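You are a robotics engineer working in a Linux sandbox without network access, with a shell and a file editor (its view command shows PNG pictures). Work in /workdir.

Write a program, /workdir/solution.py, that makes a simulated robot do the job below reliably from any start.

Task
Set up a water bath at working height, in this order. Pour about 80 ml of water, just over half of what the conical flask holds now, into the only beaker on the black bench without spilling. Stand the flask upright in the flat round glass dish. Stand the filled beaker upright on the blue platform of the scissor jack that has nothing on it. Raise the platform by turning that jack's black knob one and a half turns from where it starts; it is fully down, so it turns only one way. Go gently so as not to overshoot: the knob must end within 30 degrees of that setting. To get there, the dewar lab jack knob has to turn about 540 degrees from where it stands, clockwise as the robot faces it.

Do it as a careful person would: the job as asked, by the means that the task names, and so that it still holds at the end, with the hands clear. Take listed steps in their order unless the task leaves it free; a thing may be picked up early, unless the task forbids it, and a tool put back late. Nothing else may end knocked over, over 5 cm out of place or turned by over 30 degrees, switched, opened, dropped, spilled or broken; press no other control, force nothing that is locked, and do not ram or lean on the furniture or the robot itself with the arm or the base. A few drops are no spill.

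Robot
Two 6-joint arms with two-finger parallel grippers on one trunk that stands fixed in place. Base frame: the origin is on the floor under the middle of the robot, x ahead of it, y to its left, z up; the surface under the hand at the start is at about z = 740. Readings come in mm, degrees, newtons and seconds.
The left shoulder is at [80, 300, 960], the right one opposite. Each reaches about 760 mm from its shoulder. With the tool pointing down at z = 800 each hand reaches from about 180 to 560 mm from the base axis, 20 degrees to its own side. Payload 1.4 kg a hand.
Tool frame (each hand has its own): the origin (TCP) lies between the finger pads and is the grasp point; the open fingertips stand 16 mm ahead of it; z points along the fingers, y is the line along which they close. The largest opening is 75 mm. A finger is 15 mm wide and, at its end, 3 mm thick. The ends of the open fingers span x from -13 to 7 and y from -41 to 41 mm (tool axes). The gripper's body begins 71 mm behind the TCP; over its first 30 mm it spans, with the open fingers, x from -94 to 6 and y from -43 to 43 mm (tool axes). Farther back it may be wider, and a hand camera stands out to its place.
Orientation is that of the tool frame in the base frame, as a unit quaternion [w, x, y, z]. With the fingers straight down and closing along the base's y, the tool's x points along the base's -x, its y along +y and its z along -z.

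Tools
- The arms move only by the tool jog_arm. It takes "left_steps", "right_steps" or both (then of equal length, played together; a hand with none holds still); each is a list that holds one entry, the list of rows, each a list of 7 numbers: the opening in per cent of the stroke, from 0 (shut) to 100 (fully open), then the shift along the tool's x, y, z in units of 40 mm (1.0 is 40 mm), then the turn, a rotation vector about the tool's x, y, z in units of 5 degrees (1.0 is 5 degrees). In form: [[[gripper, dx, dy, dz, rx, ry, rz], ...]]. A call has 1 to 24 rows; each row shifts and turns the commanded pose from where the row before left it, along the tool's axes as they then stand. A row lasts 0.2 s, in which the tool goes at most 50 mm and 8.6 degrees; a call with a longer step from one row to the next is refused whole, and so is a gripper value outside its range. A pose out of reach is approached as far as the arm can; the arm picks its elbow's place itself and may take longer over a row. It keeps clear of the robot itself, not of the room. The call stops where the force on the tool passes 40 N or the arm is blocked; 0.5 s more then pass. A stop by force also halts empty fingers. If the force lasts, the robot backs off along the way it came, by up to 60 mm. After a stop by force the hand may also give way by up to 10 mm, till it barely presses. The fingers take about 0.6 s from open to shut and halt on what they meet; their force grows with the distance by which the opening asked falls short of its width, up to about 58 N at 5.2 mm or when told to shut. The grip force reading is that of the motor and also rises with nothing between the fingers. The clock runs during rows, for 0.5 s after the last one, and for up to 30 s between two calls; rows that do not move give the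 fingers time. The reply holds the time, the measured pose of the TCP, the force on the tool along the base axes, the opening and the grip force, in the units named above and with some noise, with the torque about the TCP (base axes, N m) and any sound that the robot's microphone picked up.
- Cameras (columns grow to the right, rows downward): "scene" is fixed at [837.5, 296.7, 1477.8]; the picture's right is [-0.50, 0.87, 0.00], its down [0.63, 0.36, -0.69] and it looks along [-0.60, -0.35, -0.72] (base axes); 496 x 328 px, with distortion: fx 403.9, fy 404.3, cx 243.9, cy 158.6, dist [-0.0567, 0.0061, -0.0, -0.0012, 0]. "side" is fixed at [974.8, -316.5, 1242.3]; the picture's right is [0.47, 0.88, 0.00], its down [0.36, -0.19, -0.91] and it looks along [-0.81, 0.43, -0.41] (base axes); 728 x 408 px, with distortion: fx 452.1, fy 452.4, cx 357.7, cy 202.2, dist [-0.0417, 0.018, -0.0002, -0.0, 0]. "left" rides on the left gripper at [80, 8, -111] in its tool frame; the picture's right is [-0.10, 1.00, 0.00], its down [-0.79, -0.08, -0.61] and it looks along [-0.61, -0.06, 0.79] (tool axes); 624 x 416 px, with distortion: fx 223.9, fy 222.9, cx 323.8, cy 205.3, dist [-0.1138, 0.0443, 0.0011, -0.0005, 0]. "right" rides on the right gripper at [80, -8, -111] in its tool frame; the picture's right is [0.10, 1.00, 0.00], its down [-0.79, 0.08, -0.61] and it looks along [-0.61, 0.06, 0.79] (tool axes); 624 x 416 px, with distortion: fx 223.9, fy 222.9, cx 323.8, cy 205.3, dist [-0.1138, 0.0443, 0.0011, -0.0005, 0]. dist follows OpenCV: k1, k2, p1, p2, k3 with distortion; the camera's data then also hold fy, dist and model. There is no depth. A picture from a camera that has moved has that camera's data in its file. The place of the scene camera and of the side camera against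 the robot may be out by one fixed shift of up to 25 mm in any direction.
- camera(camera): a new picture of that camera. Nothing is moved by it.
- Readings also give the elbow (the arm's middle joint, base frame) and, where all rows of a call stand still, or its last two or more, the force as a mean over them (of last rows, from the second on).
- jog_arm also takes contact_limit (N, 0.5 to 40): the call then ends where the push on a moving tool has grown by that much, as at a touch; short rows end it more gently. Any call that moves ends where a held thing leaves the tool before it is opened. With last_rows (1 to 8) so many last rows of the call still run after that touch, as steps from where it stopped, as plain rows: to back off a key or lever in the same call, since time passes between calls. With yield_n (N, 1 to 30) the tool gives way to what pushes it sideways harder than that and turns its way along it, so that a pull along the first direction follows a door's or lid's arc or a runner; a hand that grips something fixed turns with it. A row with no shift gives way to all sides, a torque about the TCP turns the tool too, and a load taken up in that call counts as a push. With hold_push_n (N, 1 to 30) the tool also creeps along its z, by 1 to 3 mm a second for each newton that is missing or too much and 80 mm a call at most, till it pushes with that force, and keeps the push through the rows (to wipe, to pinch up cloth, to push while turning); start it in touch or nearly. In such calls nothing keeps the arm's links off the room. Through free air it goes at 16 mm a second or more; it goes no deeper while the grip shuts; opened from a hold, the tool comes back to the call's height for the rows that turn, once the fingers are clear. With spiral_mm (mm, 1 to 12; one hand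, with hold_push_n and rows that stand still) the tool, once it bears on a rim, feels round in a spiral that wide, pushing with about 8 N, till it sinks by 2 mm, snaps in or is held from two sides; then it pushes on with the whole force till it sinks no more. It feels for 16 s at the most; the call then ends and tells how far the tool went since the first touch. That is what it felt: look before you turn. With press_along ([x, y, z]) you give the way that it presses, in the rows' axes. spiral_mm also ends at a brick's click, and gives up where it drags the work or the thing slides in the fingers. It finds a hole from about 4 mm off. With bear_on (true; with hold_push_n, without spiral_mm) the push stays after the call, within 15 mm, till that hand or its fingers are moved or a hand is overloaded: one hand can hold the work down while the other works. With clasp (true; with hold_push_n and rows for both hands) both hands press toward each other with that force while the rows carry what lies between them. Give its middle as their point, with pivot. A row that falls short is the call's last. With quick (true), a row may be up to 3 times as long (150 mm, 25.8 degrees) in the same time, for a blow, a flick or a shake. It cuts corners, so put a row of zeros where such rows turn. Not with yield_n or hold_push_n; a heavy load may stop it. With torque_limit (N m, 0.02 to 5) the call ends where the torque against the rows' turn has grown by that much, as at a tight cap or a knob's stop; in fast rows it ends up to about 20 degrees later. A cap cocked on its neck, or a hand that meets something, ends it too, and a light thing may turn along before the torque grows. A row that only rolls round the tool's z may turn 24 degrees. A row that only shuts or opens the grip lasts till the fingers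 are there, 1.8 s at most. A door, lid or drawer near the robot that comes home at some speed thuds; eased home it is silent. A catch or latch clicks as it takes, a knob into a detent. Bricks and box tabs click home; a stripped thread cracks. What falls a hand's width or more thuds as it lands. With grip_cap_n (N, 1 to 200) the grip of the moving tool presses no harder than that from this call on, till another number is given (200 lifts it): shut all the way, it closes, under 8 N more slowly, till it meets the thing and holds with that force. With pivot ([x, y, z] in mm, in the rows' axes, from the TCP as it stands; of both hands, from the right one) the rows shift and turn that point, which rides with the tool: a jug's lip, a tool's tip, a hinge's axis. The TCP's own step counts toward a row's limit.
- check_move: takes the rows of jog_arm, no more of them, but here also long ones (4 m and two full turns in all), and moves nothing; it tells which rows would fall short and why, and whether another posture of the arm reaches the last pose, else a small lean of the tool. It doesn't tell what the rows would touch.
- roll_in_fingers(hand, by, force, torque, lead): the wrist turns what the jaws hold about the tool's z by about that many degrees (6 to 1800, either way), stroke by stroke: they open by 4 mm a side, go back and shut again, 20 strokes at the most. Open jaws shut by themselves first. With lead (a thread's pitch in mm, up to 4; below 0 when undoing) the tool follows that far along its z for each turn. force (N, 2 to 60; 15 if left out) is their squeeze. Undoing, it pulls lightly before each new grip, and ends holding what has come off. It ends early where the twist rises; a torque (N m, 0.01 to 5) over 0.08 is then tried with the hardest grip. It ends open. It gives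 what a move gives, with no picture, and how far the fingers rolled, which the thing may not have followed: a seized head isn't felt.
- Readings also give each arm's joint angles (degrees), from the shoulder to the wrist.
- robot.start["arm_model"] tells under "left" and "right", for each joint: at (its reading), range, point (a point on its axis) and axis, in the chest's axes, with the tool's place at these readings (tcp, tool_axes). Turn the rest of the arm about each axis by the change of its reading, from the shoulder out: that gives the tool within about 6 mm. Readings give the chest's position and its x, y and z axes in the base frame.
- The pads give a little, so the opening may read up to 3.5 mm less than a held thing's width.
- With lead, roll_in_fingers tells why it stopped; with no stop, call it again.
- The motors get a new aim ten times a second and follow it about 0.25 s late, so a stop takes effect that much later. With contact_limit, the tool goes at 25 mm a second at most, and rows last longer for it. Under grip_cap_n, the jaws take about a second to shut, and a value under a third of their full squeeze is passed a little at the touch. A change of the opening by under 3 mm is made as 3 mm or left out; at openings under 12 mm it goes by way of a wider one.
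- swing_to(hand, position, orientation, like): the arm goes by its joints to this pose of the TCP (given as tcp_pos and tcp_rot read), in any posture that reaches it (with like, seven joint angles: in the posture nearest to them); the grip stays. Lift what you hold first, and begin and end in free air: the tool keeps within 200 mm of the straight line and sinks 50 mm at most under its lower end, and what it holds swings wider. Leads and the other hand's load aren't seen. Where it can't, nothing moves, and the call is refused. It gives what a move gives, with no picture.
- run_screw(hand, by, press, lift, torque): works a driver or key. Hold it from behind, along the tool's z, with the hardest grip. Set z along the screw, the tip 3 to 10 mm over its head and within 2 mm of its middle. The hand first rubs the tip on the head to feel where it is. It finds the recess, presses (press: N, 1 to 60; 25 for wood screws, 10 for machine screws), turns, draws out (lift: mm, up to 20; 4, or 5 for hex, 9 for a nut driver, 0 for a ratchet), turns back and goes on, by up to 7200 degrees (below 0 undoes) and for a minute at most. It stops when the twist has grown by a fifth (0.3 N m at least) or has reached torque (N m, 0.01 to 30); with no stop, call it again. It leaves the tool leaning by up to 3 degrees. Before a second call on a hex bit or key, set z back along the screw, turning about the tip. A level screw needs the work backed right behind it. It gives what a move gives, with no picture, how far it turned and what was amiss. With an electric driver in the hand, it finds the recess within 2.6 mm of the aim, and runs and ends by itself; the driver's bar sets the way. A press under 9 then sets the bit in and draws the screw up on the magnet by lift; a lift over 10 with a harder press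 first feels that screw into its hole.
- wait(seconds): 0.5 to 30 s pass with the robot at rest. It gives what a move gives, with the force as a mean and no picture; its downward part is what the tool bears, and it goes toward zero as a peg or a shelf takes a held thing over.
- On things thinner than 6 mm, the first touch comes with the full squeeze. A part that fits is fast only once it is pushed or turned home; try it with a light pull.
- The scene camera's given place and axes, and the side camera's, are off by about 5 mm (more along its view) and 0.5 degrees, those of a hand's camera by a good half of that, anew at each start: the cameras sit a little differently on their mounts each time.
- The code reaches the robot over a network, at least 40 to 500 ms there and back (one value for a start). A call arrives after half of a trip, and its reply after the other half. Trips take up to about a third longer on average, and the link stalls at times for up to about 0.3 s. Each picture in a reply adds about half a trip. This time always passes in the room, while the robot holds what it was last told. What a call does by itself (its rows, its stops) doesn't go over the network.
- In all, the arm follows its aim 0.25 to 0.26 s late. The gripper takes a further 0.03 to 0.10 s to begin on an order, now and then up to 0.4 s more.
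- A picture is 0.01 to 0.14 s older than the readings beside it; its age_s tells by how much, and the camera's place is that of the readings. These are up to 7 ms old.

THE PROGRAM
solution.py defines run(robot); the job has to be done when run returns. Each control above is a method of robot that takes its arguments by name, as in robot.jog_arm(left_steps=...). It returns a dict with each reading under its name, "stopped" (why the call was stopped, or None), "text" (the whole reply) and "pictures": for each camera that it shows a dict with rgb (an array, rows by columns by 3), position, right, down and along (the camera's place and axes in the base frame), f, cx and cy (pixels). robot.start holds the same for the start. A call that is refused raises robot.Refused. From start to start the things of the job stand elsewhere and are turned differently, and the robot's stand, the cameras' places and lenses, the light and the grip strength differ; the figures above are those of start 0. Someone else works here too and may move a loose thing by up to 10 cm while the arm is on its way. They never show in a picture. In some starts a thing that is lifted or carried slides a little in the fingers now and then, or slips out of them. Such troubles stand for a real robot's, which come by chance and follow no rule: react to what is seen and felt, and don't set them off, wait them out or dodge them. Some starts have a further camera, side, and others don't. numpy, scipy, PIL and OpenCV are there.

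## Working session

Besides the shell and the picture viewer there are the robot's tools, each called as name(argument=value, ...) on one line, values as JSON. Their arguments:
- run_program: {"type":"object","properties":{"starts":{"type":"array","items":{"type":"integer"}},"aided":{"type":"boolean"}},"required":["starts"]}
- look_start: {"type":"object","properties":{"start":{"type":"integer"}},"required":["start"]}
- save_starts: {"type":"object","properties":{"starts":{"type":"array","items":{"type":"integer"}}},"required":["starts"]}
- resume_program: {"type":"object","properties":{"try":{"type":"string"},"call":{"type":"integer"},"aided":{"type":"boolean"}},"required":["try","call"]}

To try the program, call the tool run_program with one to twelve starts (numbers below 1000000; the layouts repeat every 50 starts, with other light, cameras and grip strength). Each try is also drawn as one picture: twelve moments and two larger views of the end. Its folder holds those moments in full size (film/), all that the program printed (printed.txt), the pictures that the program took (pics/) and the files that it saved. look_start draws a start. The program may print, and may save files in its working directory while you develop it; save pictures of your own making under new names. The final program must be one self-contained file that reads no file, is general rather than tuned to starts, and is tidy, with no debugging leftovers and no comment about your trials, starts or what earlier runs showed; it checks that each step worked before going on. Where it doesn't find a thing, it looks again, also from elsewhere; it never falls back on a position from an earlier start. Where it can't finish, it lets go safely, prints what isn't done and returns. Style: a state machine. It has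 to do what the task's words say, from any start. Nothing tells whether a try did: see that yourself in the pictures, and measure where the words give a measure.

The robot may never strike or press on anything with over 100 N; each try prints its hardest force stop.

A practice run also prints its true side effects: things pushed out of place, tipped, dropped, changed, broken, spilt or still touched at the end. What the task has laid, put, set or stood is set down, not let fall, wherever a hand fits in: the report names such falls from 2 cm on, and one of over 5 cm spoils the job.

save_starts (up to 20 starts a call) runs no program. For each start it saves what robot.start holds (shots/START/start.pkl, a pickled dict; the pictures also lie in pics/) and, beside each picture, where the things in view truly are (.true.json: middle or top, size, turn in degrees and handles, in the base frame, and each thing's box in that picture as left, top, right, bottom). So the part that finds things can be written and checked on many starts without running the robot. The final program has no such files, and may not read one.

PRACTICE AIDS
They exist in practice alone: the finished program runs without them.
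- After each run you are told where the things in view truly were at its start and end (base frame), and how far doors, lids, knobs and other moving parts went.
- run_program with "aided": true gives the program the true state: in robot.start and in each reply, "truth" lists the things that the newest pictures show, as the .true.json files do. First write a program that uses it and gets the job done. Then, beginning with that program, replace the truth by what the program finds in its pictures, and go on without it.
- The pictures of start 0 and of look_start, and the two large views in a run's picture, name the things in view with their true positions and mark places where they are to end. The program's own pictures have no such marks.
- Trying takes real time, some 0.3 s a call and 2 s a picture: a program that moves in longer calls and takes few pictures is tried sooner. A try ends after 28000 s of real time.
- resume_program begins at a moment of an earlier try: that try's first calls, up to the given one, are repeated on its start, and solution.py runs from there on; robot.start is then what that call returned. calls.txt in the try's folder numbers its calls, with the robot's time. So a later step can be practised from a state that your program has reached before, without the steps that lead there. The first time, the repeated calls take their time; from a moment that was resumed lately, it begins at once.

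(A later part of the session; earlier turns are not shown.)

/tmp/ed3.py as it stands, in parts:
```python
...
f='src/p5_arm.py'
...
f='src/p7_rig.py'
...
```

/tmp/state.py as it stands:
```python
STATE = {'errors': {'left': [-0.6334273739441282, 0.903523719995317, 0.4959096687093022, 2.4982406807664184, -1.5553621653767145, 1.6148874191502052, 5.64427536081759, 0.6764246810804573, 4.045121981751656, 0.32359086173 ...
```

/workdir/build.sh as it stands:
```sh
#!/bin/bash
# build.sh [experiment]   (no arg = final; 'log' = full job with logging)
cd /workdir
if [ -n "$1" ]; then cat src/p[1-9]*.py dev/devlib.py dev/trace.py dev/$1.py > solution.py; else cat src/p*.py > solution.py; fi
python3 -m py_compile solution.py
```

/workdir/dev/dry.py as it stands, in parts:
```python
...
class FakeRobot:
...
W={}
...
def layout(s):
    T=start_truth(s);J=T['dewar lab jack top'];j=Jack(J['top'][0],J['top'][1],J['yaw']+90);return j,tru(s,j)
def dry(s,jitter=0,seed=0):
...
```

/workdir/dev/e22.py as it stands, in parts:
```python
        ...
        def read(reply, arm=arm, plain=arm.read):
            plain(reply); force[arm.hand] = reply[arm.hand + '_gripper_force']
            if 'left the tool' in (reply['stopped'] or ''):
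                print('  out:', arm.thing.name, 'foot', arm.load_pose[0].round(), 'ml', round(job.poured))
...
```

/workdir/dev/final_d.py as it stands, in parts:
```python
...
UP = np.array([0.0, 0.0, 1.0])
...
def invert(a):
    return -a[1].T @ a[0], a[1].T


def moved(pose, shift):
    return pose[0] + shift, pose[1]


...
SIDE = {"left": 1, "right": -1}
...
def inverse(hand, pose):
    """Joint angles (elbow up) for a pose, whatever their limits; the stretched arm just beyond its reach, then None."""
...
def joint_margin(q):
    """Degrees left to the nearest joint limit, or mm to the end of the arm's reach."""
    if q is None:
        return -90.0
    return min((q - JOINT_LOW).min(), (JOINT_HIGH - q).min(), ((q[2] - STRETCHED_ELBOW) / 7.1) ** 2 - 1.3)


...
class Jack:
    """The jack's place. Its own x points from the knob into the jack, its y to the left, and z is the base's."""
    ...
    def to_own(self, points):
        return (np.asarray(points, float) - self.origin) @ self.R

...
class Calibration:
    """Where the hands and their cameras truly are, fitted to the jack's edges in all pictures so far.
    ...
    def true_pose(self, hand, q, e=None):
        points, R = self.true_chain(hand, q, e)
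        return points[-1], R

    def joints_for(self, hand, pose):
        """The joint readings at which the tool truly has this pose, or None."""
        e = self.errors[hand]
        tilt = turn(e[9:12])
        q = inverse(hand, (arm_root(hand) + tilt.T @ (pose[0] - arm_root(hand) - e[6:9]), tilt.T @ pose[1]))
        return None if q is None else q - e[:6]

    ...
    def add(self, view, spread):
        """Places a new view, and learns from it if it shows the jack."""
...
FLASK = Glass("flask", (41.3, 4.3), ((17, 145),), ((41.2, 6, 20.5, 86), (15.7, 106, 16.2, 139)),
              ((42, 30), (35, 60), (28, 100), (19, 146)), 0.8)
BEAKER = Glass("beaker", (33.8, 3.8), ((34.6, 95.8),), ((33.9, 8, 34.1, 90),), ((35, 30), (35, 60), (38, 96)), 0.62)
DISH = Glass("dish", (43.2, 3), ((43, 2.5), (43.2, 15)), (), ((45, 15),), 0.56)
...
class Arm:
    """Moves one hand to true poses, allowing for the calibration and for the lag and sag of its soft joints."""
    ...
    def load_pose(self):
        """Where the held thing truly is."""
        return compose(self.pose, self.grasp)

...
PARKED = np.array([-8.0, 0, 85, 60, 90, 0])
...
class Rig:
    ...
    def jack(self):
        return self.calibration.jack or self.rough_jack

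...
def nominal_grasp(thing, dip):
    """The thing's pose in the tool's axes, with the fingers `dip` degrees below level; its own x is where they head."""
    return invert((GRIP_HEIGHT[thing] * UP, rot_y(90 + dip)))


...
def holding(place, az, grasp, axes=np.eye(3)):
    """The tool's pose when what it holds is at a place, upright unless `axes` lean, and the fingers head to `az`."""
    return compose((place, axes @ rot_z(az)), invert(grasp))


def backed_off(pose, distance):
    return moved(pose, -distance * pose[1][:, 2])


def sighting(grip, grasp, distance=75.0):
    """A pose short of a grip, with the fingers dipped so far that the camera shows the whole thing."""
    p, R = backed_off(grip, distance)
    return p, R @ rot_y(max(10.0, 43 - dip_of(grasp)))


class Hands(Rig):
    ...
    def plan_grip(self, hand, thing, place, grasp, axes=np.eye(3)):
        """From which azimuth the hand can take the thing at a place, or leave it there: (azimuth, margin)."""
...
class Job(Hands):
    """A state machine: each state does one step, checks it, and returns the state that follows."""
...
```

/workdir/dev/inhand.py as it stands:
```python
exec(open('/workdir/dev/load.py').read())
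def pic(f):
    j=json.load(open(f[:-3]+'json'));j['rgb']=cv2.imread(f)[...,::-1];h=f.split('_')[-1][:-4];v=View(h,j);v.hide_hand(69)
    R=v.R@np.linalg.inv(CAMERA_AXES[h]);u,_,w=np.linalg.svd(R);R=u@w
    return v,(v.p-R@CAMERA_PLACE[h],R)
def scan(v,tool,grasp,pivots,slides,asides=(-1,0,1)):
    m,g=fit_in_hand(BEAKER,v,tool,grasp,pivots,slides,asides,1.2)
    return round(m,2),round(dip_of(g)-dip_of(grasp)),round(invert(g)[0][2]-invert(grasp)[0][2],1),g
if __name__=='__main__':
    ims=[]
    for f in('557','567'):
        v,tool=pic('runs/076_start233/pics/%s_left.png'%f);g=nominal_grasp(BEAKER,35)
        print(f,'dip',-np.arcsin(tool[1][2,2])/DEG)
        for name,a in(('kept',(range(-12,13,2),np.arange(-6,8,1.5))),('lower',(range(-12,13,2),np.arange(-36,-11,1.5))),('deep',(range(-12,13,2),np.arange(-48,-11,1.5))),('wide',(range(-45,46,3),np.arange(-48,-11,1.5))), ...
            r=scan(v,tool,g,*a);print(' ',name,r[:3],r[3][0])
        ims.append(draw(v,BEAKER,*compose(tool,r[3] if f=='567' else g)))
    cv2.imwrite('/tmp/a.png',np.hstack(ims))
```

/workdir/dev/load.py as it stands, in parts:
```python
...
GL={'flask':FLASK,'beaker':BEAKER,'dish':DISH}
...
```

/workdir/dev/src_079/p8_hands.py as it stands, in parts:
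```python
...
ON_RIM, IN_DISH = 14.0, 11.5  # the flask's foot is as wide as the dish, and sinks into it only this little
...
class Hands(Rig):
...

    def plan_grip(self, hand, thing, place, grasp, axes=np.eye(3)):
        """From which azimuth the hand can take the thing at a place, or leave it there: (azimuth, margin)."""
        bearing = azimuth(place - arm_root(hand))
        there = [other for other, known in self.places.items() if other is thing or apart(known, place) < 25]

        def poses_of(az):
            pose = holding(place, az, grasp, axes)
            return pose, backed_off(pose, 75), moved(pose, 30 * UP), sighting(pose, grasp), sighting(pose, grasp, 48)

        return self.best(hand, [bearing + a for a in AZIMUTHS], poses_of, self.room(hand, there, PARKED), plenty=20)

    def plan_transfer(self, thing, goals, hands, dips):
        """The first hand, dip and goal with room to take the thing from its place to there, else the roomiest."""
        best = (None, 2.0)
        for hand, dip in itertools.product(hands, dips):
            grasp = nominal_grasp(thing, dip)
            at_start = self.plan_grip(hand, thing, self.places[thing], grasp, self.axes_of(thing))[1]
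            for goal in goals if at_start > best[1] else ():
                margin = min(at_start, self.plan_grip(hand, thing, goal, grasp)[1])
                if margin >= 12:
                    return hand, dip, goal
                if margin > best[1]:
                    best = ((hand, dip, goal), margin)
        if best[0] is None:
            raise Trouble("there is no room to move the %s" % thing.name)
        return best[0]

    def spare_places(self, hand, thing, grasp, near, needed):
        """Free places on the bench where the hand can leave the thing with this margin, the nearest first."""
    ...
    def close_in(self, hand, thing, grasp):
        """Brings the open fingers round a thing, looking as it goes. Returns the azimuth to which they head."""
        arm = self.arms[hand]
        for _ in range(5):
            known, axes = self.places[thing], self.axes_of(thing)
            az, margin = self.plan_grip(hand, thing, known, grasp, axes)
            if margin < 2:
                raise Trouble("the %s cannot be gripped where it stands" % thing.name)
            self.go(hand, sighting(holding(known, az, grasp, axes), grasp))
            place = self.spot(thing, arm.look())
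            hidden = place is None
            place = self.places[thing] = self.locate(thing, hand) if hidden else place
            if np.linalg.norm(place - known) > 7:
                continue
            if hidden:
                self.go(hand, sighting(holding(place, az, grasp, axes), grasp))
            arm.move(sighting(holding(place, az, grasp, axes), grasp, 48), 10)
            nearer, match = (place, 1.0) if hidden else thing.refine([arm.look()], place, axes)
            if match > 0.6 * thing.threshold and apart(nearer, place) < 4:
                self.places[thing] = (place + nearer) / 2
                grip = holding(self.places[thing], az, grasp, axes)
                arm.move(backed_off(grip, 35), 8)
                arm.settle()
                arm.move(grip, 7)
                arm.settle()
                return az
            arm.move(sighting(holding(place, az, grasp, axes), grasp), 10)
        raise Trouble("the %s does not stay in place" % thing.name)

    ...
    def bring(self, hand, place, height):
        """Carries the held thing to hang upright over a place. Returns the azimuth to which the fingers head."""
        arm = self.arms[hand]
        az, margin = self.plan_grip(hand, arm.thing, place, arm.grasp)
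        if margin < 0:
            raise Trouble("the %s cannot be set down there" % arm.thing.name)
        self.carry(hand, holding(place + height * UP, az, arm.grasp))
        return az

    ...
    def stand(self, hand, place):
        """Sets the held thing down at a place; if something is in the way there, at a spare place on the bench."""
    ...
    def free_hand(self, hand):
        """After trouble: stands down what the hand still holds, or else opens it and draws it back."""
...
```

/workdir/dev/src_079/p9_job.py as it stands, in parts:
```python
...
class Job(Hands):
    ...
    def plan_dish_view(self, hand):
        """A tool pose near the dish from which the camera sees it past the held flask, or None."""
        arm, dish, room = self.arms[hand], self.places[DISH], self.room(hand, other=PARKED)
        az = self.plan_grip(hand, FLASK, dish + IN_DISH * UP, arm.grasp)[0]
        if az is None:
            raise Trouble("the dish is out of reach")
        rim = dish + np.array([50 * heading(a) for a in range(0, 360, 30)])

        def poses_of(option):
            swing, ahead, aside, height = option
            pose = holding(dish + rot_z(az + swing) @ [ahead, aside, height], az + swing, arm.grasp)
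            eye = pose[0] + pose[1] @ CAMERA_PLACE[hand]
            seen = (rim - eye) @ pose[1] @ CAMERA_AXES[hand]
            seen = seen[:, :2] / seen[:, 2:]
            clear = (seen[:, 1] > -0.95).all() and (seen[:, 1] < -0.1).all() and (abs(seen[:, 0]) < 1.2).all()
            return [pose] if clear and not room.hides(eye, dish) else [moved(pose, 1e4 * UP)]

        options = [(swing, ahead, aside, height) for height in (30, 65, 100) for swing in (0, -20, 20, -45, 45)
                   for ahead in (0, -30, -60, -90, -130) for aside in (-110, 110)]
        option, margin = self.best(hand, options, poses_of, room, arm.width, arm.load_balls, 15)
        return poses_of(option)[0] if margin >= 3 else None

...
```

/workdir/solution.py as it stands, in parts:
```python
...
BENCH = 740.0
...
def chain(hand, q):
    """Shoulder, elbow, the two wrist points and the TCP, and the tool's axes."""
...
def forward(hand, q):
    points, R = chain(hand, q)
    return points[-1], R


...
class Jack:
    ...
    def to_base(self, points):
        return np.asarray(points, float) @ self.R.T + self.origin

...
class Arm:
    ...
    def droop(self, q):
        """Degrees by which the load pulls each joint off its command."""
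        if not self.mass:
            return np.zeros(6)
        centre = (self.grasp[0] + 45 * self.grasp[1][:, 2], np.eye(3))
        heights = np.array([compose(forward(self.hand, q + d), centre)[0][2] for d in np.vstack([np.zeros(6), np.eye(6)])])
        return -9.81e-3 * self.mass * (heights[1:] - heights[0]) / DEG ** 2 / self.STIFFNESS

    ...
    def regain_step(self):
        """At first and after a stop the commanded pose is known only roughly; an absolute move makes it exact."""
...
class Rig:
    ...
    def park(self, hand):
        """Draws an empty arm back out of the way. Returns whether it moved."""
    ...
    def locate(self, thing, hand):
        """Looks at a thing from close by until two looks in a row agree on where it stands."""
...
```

```bash
cd /workdir && cat > dev/slides.py <<'E'
"""Dry run with slides to the lip put into the carries; reports dead ends."""
exec(open('/workdir/dev/dry.py').read().split("if __name__")[0])
def feel(s):
    W['n']=W.get('n',0)+1
    if s.holds_by_lip or W['rng'].random()>W['p'] or W['left']<=0: return False
    W['left']-=1
    to_lip=s.thing.height-1-invert(s.grasp)[0][2]
    s.grasp=moved(s.grasp,-to_lip*s.grasp[1][:,2]);W['slides'].append((s.thing.name,W['state'],s.load_pose[0].round().tolist()));return True
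Arm.feel_load=feel
def go(s,seed,p):
    j,P=layout(s);rng=np.random.default_rng(seed*100+s)
    W.clear();W.update(jack=j,at={GL[k]:q for k,q in P.items()},t=0,looks=0,ml=0,fill=145,min={},skip=(),state='',note=[],rng=rng,p=p,left=6,slides=[])
    job=W['job']=Job(FakeRobot());del job.open_steps[3]
    job.calibration.jack=j;job.places=dict(W['at']);job.ceiling=None;job.survey=lambda *a:job.places.update({t:q for t,q in W['at'].items() if not any(t is x.thing for x in job.arms.values())})
    job.pourer="left" if j.to_own(job.places[FLASK])[1]>0 else "right"
    for h in SIDE: job.calibration.errors[h][:6]=rng.normal(0,1,6)*Calibration.SPREAD[:6]
    state=job.next_step;T=[];t0=time.time()
    for _ in range(70):
        W['state']=state.__name__
        try: state=state()
        except Trouble as e:
            if 'slid in' not in str(e): T.append('%s: %s @%s after %s'%(W['state'],e,'/'.join(f.name for f in traceback.extract_tb(e.__traceback__)[2:]),W['slides'][-1:]))
            state=job.recover
        if state is None or len(T)>=2: break
    print(s,'ok' if state is None else 'STUCK',len(W['slides']),'cpu %.0f'%(time.time()-t0),T[:1],{k:v for k,v in W['min'].items() if v[0]<-3},flush=True)
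if __name__=='__main__':
    from multiprocessing import Pool
    with Pool(2) as p: p.starmap(go,[(s,int(sys.argv[2]),float(sys.argv[3])) for s in eval(sys.argv[1])],1)
E
time OMP_NUM_THREADS=1 timeout 100 python3 dev/slides.py '[9,2,8,13,18,39,31,19,4,48]' 1 0.15 2>&1 | cut -c1-330
```

```text
2 ok 6 cpu 4 [] {}
9 ok 6 cpu 4 [] {}
8 ok 6 cpu 4 [] {}
13 ok 6 cpu 5 [] {}
18 ok 6 cpu 3 [] {}
39 ok 6 cpu 4 [] {}
31 ok 6 cpu 5 [] {}
19 ok 6 cpu 5 [] {}
4 ok 6 cpu 6 [] {}
48 ok 6 cpu 3 [] {}
real	0m22.883s
user	0m43.915s
sys	0m0.319s
```

```bash
cd /workdir && python3 - <<'E'
s=open('dev/slides.py').read()
s=s.replace("or W['left']<=0: return False\n    W['left']-=1\n","or sum(x[1]==W['state'] for x in W['slides'])>=2: return False\n")
s=s.replace("    print(s,'ok'","    if T or state or any(v[0]<-3 for v in W['min'].values()) or s%10==0: print(s,'ok'")
open('dev/slides.py','w').write(s)
E
time OMP_NUM_THREADS=1 timeout 170 python3 dev/slides.py '[9]*1+list(range(50))' 1 0.25 2>&1 | cut -c1-330
```

```text
0 ok 7 cpu 4 [] {}
10 ok 6 cpu 3 [] {}
20 ok 9 cpu 5 [] {}
30 ok 7 cpu 5 [] {}
40 ok 7 cpu 3 [] {}
real	1m51.692s
user	3m34.661s
sys	0m0.904s
```

```bash
cd /workdir && cat > /tmp/t.py <<'E'
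exec(open('/workdir/dev/inhand.py').read().split("if __name__")[0])
F=sorted((f for f in glob.glob('runs/084_start259/pics/*.png') if '/000_' not in f),key=lambda f:int(f.split('/')[-1].split('_')[0]))
cal=Calibration(Jack(580,0,0))
for f in F[:6]:
    v,tool=pic(f);v.joints=inverse(v.name,tool);cal.add(v,1.3 if sum(w.name==v.name for w in cal.views)<2 else .5)
print(cal.errors['right'][:6],cal.jack.origin,cal.jack.yaw)
open('/tmp/state.py','w').write('STATE = %r\n'%dict(errors={h:e.tolist() for h,e in cal.errors.items()},jack=[*cal.jack.origin[:2].tolist(),float(cal.jack.yaw)]))
v,tool=pic(F[-1]);q=inverse('right',tool);print('q',q,'margin',joint_margin(q),cal.true_pose('right',q)[0])
class R:
    start={}
    for h in SIDE: start.update({h+'_tcp_rot':[0,0,1,0],h+'_tcp_pos':[395,300*SIDE[h],886],h+'_joint angles':np.insert(PARKED,2,0),h+'_grip_width':75})
job=Job(R);job.calibration.jack=cal.jack;job.calibration.errors=cal.errors;job.ceiling=None
job.places={DISH:np.array([522.,-310,740]),BEAKER:np.array([416.,193,740])};place=np.array([627.,-212,740])
for dip in (55,58,61):
  g=nominal_grasp(FLASK,dip);lip=moved(g,-27*g[1][:,2])
  print(dip,job.plan_grip('right',FLASK,place,g),job.plan_grip('right',FLASK,place,lip))
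  az=job.plan_grip('right',FLASK,place,g)[0];p=holding(place,az,lip)
  print([round(joint_margin(cal.joints_for('right',x)),1) for x in (p,backed_off(p,75),moved(p,30*UP),sighting(p,lip),sighting(p,lip,48))])
E
python3 /tmp/t.py
```

```text
[ 0.09 -0.21 -0.02 -0.48 -1.42  1.23] [577.43   5.64   0.  ] 0.8942435279902882
q [ 9.24 56.45 47.77 42.23 91.42 -1.76] margin 21.64410029696877 [ 640.57 -204.71  882.92]
55 (np.float64(8.822080834148744), np.float64(17.365797514976418)) (np.float64(8.822080834148744), np.float64(7.173124119266709))
[np.float64(38.6), np.float64(47.0), np.float64(28.2), np.float64(12.1), np.float64(7.2)]
58 (np.float64(8.822080834148744), np.float64(1.9604742265596784)) (np.float64(8.822080834148744), np.float64(0.010799359799616326))
[np.float64(25.4), np.float64(38.4), np.float64(15.1), np.float64(0.0), np.float64(0.0)]
61 (np.float64(8.822080834148744), np.float64(0.010799359799616326)) (None, -20.0)
[np.float64(12.3), np.float64(21.3), np.float64(2.1), -90.0, -90.0]
```

```bash
cd /workdir && python3 - <<'E'
def sub(f,a,b):
    s=open(f).read();assert s.count(a)==1,(f,a,s.count(a));open(f,'w').write(s.replace(a,b))
f='src/p8_hands.py'
sub(f,'''    def plan_grip(self, hand, thing, place, grasp, axes=np.eye(3)):
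        """From which azimuth the hand can take the thing at a place, or leave it there: (azimuth, margin)."""''',
'''    def plan_grip(self, hand, thing, place, grasp, axes=np.eye(3), sightings=(75, 48)):
        """From which azimuth the hand can sight the thing at a place and take it: (azimuth, margin)."""''')
sub(f,'''            return pose, backed_off(pose, 75), moved(pose, 30 * UP), sighting(pose, grasp), sighting(pose, grasp, 48)
''','''            return [pose, backed_off(pose, 75), moved(pose, 30 * UP)] + [sighting(pose, grasp, d) for d in sightings]
''')
sub(f,'''    def plan_transfer(self''','''    def plan_release(self, hand, place):
        """From which azimuth the hand can leave what it holds at a place: (azimuth, margin)."""
        return self.plan_grip(hand, self.arms[hand].thing, place, self.arms[hand].grasp, sightings=())

    def plan_transfer(self''')
sub(f,'''        az, margin = self.plan_grip(hand, arm.thing, place, arm.grasp)
''','''        az, margin = self.plan_release(hand, place)
''')
sub(f,'''        arm = self.arms[hand]
        places = itertools.chain([arm.taken_from] if arm.taken_from[2] == BENCH else [],
                                 self.spare_places(hand, arm.thing, arm.grasp, arm.taken_from, 6))
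        self.stand(hand, next(filter(suits, places), arm.taken_from))
''','''        arm, home = self.arms[hand], self.arms[hand].taken_from
        places = itertools.chain([home] if home[2] == BENCH and self.plan_release(hand, home)[1] >= 0 else [],
                                 self.spare_places(hand, arm.thing, arm.grasp, home, 6))
        self.stand(hand, next(filter(suits, places), home))
''')
sub('src/p9_job.py','''self.plan_grip(hand, FLASK, dish + IN_DISH * UP, arm.grasp)[0]''','''self.plan_release(hand, dish + IN_DISH * UP)[0]''')
E
cat > dev/e23.py <<'E'


def run(robot):
    job = Job(robot); cal = job.calibration; arm = job.arms['right']
    cal.jack = Jack(*STATE['jack']); cal.errors = {h: np.array(e) for h, e in STATE['errors'].items()}
    job.places = {t: cal.jack.to_base(p) for t, p in ((DISH, [-58, -310, BENCH]), (BEAKER, [-164, 193, BENCH]))}
    job.open_steps = job.open_steps[1:2]; job.poured = 78.0; job.ceiling = None
    g = nominal_grasp(FLASK, 59)
    arm.thing, arm.grasp, arm.taken_from, arm.held_width, arm.mass = FLASK, moved(g, -27 * g[1][:, 2]), cal.jack.to_base([47, -212, BENCH]), arm.width, 0.18
    arm.opening = 0.0
    arm.command = forward('right', arm.q - arm.droop(arm.q)); arm.regain_step()
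    print('width', arm.width, 'foot', arm.load_pose[0].round(), 'home', arm.taken_from.round(), 'old', job.plan_grip('right', FLASK, arm.taken_from, arm.grasp), 'new', job.plan_release('right', arm.taken_from))
    def first():
        job.free_hand('right'); job.park('right'); job.locate(FLASK, 'right'); return job.next_step
    job.prepare = first; job.MOST_TROUBLES = 4
    job.run()
E
(cat src/p[1-9]*.py /tmp/state.py dev/e23.py) > solution.py; python3 -m py_compile solution.py
(OMP_NUM_THREADS=1 nice timeout 400 python3 dev/dry.py 'range(50)' 0 1 > /tmp/dry.txt 2>&1 &)
```

```text
(no output)
```

resume_program(try="084_start259", call=213, aided=true)

```text
start 259: the program ran to its end; ended at 414 s after 88 calls; force stops 0; side effects: none; picture: runs/085_start259/film.png
truly, at the start (base frame, mm): conical flask middle [627.0, -212.0, 812.0], turned 88.0 degrees; lab beaker middle [416.0, 193.0, 787.0], turned 73.0 degrees; petri dish middle [522.0, -310.0, 747.0], turned -172.0 degrees; dewar lab jack top top [580.0, 0.0, 796.0], turned -90.0 degrees; dewar lab jack knob middle [483.0, 0.0, 768.0], turned to -0.0 degrees (shut 0.0, open 5040.0); wiping cloth middle [457.0, 478.0, 741.0], its own corners [[334.0, 604.0, 741.0], [330.0, 365.0, 741.0], [571.0, 358.0, 741.0], [576.0, 597.0, 741.0]], 100% lying open; lid middle [640.0, 360.0, 829.0], turned -90.0 degrees; silica sand jar middle [640.0, 360.0, 786.0], turned -90.0 degrees; lid middle [640.0, 440.0, 829.0], turned -90.0 degrees; soapy water tray middle [628.0, -400.0, 761.0], turned -90.0 degrees; lab thermometer middle [360.0, -550.0, 745.0], turned -90.0 degrees; silica gel jar middle [640.0, 440.0, 786.0], turned -90.0 degrees; marker pen middle [430.0, -600.0, 749.0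], turned -90.0 degrees; dewar lab jack thrust collar middle [490.0, 0.0, 768.0], slid to -0.0 (shut -2.0, open 70.0); front organiser lid middle [747.0, 277.0, 896.0], turned to -0.0 degrees (shut 0.0, open 100.0); dewar lab jack lower inner arm middle [536.0, 0.0, 764.0], turned to -0.0 degrees (shut -2.0, open 62.0)
truly, at the end (base frame, mm): conical flask middle [525.0, -313.0, 824.0], turned 73.0 degrees; lab beaker middle [416.0, 193.0, 787.0], turned 73.0 degrees; petri dish middle [525.0, -313.0, 747.0], turned -174.0 degrees; dewar lab jack top top [580.0, 0.0, 796.0], turned -90.0 degrees; dewar lab jack knob middle [483.0, 0.0, 768.0], turned to -0.0 degrees (shut 0.0, open 5040.0); lid middle [640.0, 360.0, 829.0], turned -90.0 degrees; lid middle [640.0, 440.0, 829.0], turned -90.0 degrees; wiping cloth middle [457.0, 478.0, 741.0], its own corners [[334.0, 604.0, 741.0], [330.0, 365.0, 741.0], [571.0, 358.0, 741.0], [576.0, 597.0, 741.0]], 100% lying open; silica sand jar middle [640.0, 360.0, 786.0], turned -90.0 degrees; front organiser lid middle [747.0, 277.0, 896.0], turned to -0.0 degrees (shut 0.0, open 100.0); silica gel jar middle [640.0, 440.0, 786.0], turned -90.0 degrees; soapy water tray middle [628.0, -400.0, 761.0], turned -90.0 degrees; lab thermometer middle [360.0, -550.0, 745.0], turned -90.0 degrees; marker pen middle [430.0, -600.0, 749.0], turned -90.0 degrees; second organiser lid middle [804.0, 277.0, 896.0], turned to -0.0 degrees (shut 0.0, open 100.0); slit foam collar middle [815.0, -386.0, 907.0]
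truly, parts that move: dewar lab jack knob turns from 0 (shut) to 5040 (open) degrees: -0 at the start, -0 to -0 on the way, -0 at the end; dewar lab jack thrust collar slides from -2 (shut) to 70 (open) mm: -0 at the start, -0 to -0 on the way, -0 at the end; front organiser lid turns from 0 (shut) to 100 (open) degrees: -0 at the start, -0 to -0 on the way, -0 at the end; dewar lab jack lower inner arm turns from -2 (shut) to 62 (open) degrees: -0 at the start, -0 to -0 on the way, -0 at the end; dewar lab jack upper inner arm turns from -2 (shut) to 62 (open) degrees: -0 at the start, -0 to -0 on the way, -0 at the end; dewar lab jack platform slides from 0 (shut) to 126 (open) mm: -0 at the start, -0 to -0 on the way, -0 at the end; dewar lab jack upper outer arm turns from -2 (shut) to 62 (open) degrees: -0 at the start, -0 to -0 on the way, -0 at the end; dewar lab jack lower outer arm turns from -2 (shut) to 62 (open) degrees: -0 at the start, -0 to -0 on the way, -0 at the end
width 35.5 foot [ 633. -214.  740.] home [ 628. -206.  740.] old (np.float64(9.440331463082824), np.float64(0.010799359799616326)) new (np.float64(9.440331463082824), np.float64(9.104419786550148))
```

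```bash
cd /workdir; cut -c1-260 /tmp/dry.txt; python3 - <<'E'
C=[l.split() for l in open('runs/084_start248/calls.txt')]
print([(c[0],c[1],c[3][:4]) for c in C if 'swing' in c[3]])
E
```

```text
ok 50 of 50 moved ['0', '3', '8', '13', '15', '19', '20', '23', '26', '27', '28', '31', '32', '33', '35', '46', '49'] knob views [27, 27, 27, 27, 27, 27, 27, 27, 27, 27, 27, 27, 27, 27, 27, 27, 27, 27, 27, 27, 27, 27, 27, 27, 27, 27, 27, 27, 27, 27, 27, 27, 27
[('3', '4.1', 'swin'), ('6', '8.3', 'swin'), ('306', '416.0', 'swin')]
```

```bash
cd /workdir && ./build.sh && cp solution.py dev/final_e.py && rm -rf dev/src_086 && cp -r src dev/src_086 && md5sum solution.py && diff dev/final_d.py solution.py | grep -c '^[<>]' && grep -n "LIGHT_SQUEEZE\|STATE =\|BLIND" solution.py; tail -3 solution.py
```

```text
6649d4ba0dc5d9ab583d91d90aebc0af  solution.py
22
1200:LIGHT_SQUEEZE = 3.2  # mm; fingers that were told to shut would flick a slipping beaker over
1308:            arm.grip(arm.width - LIGHT_SQUEEZE)

def run(robot):
    Job(robot).run()
```

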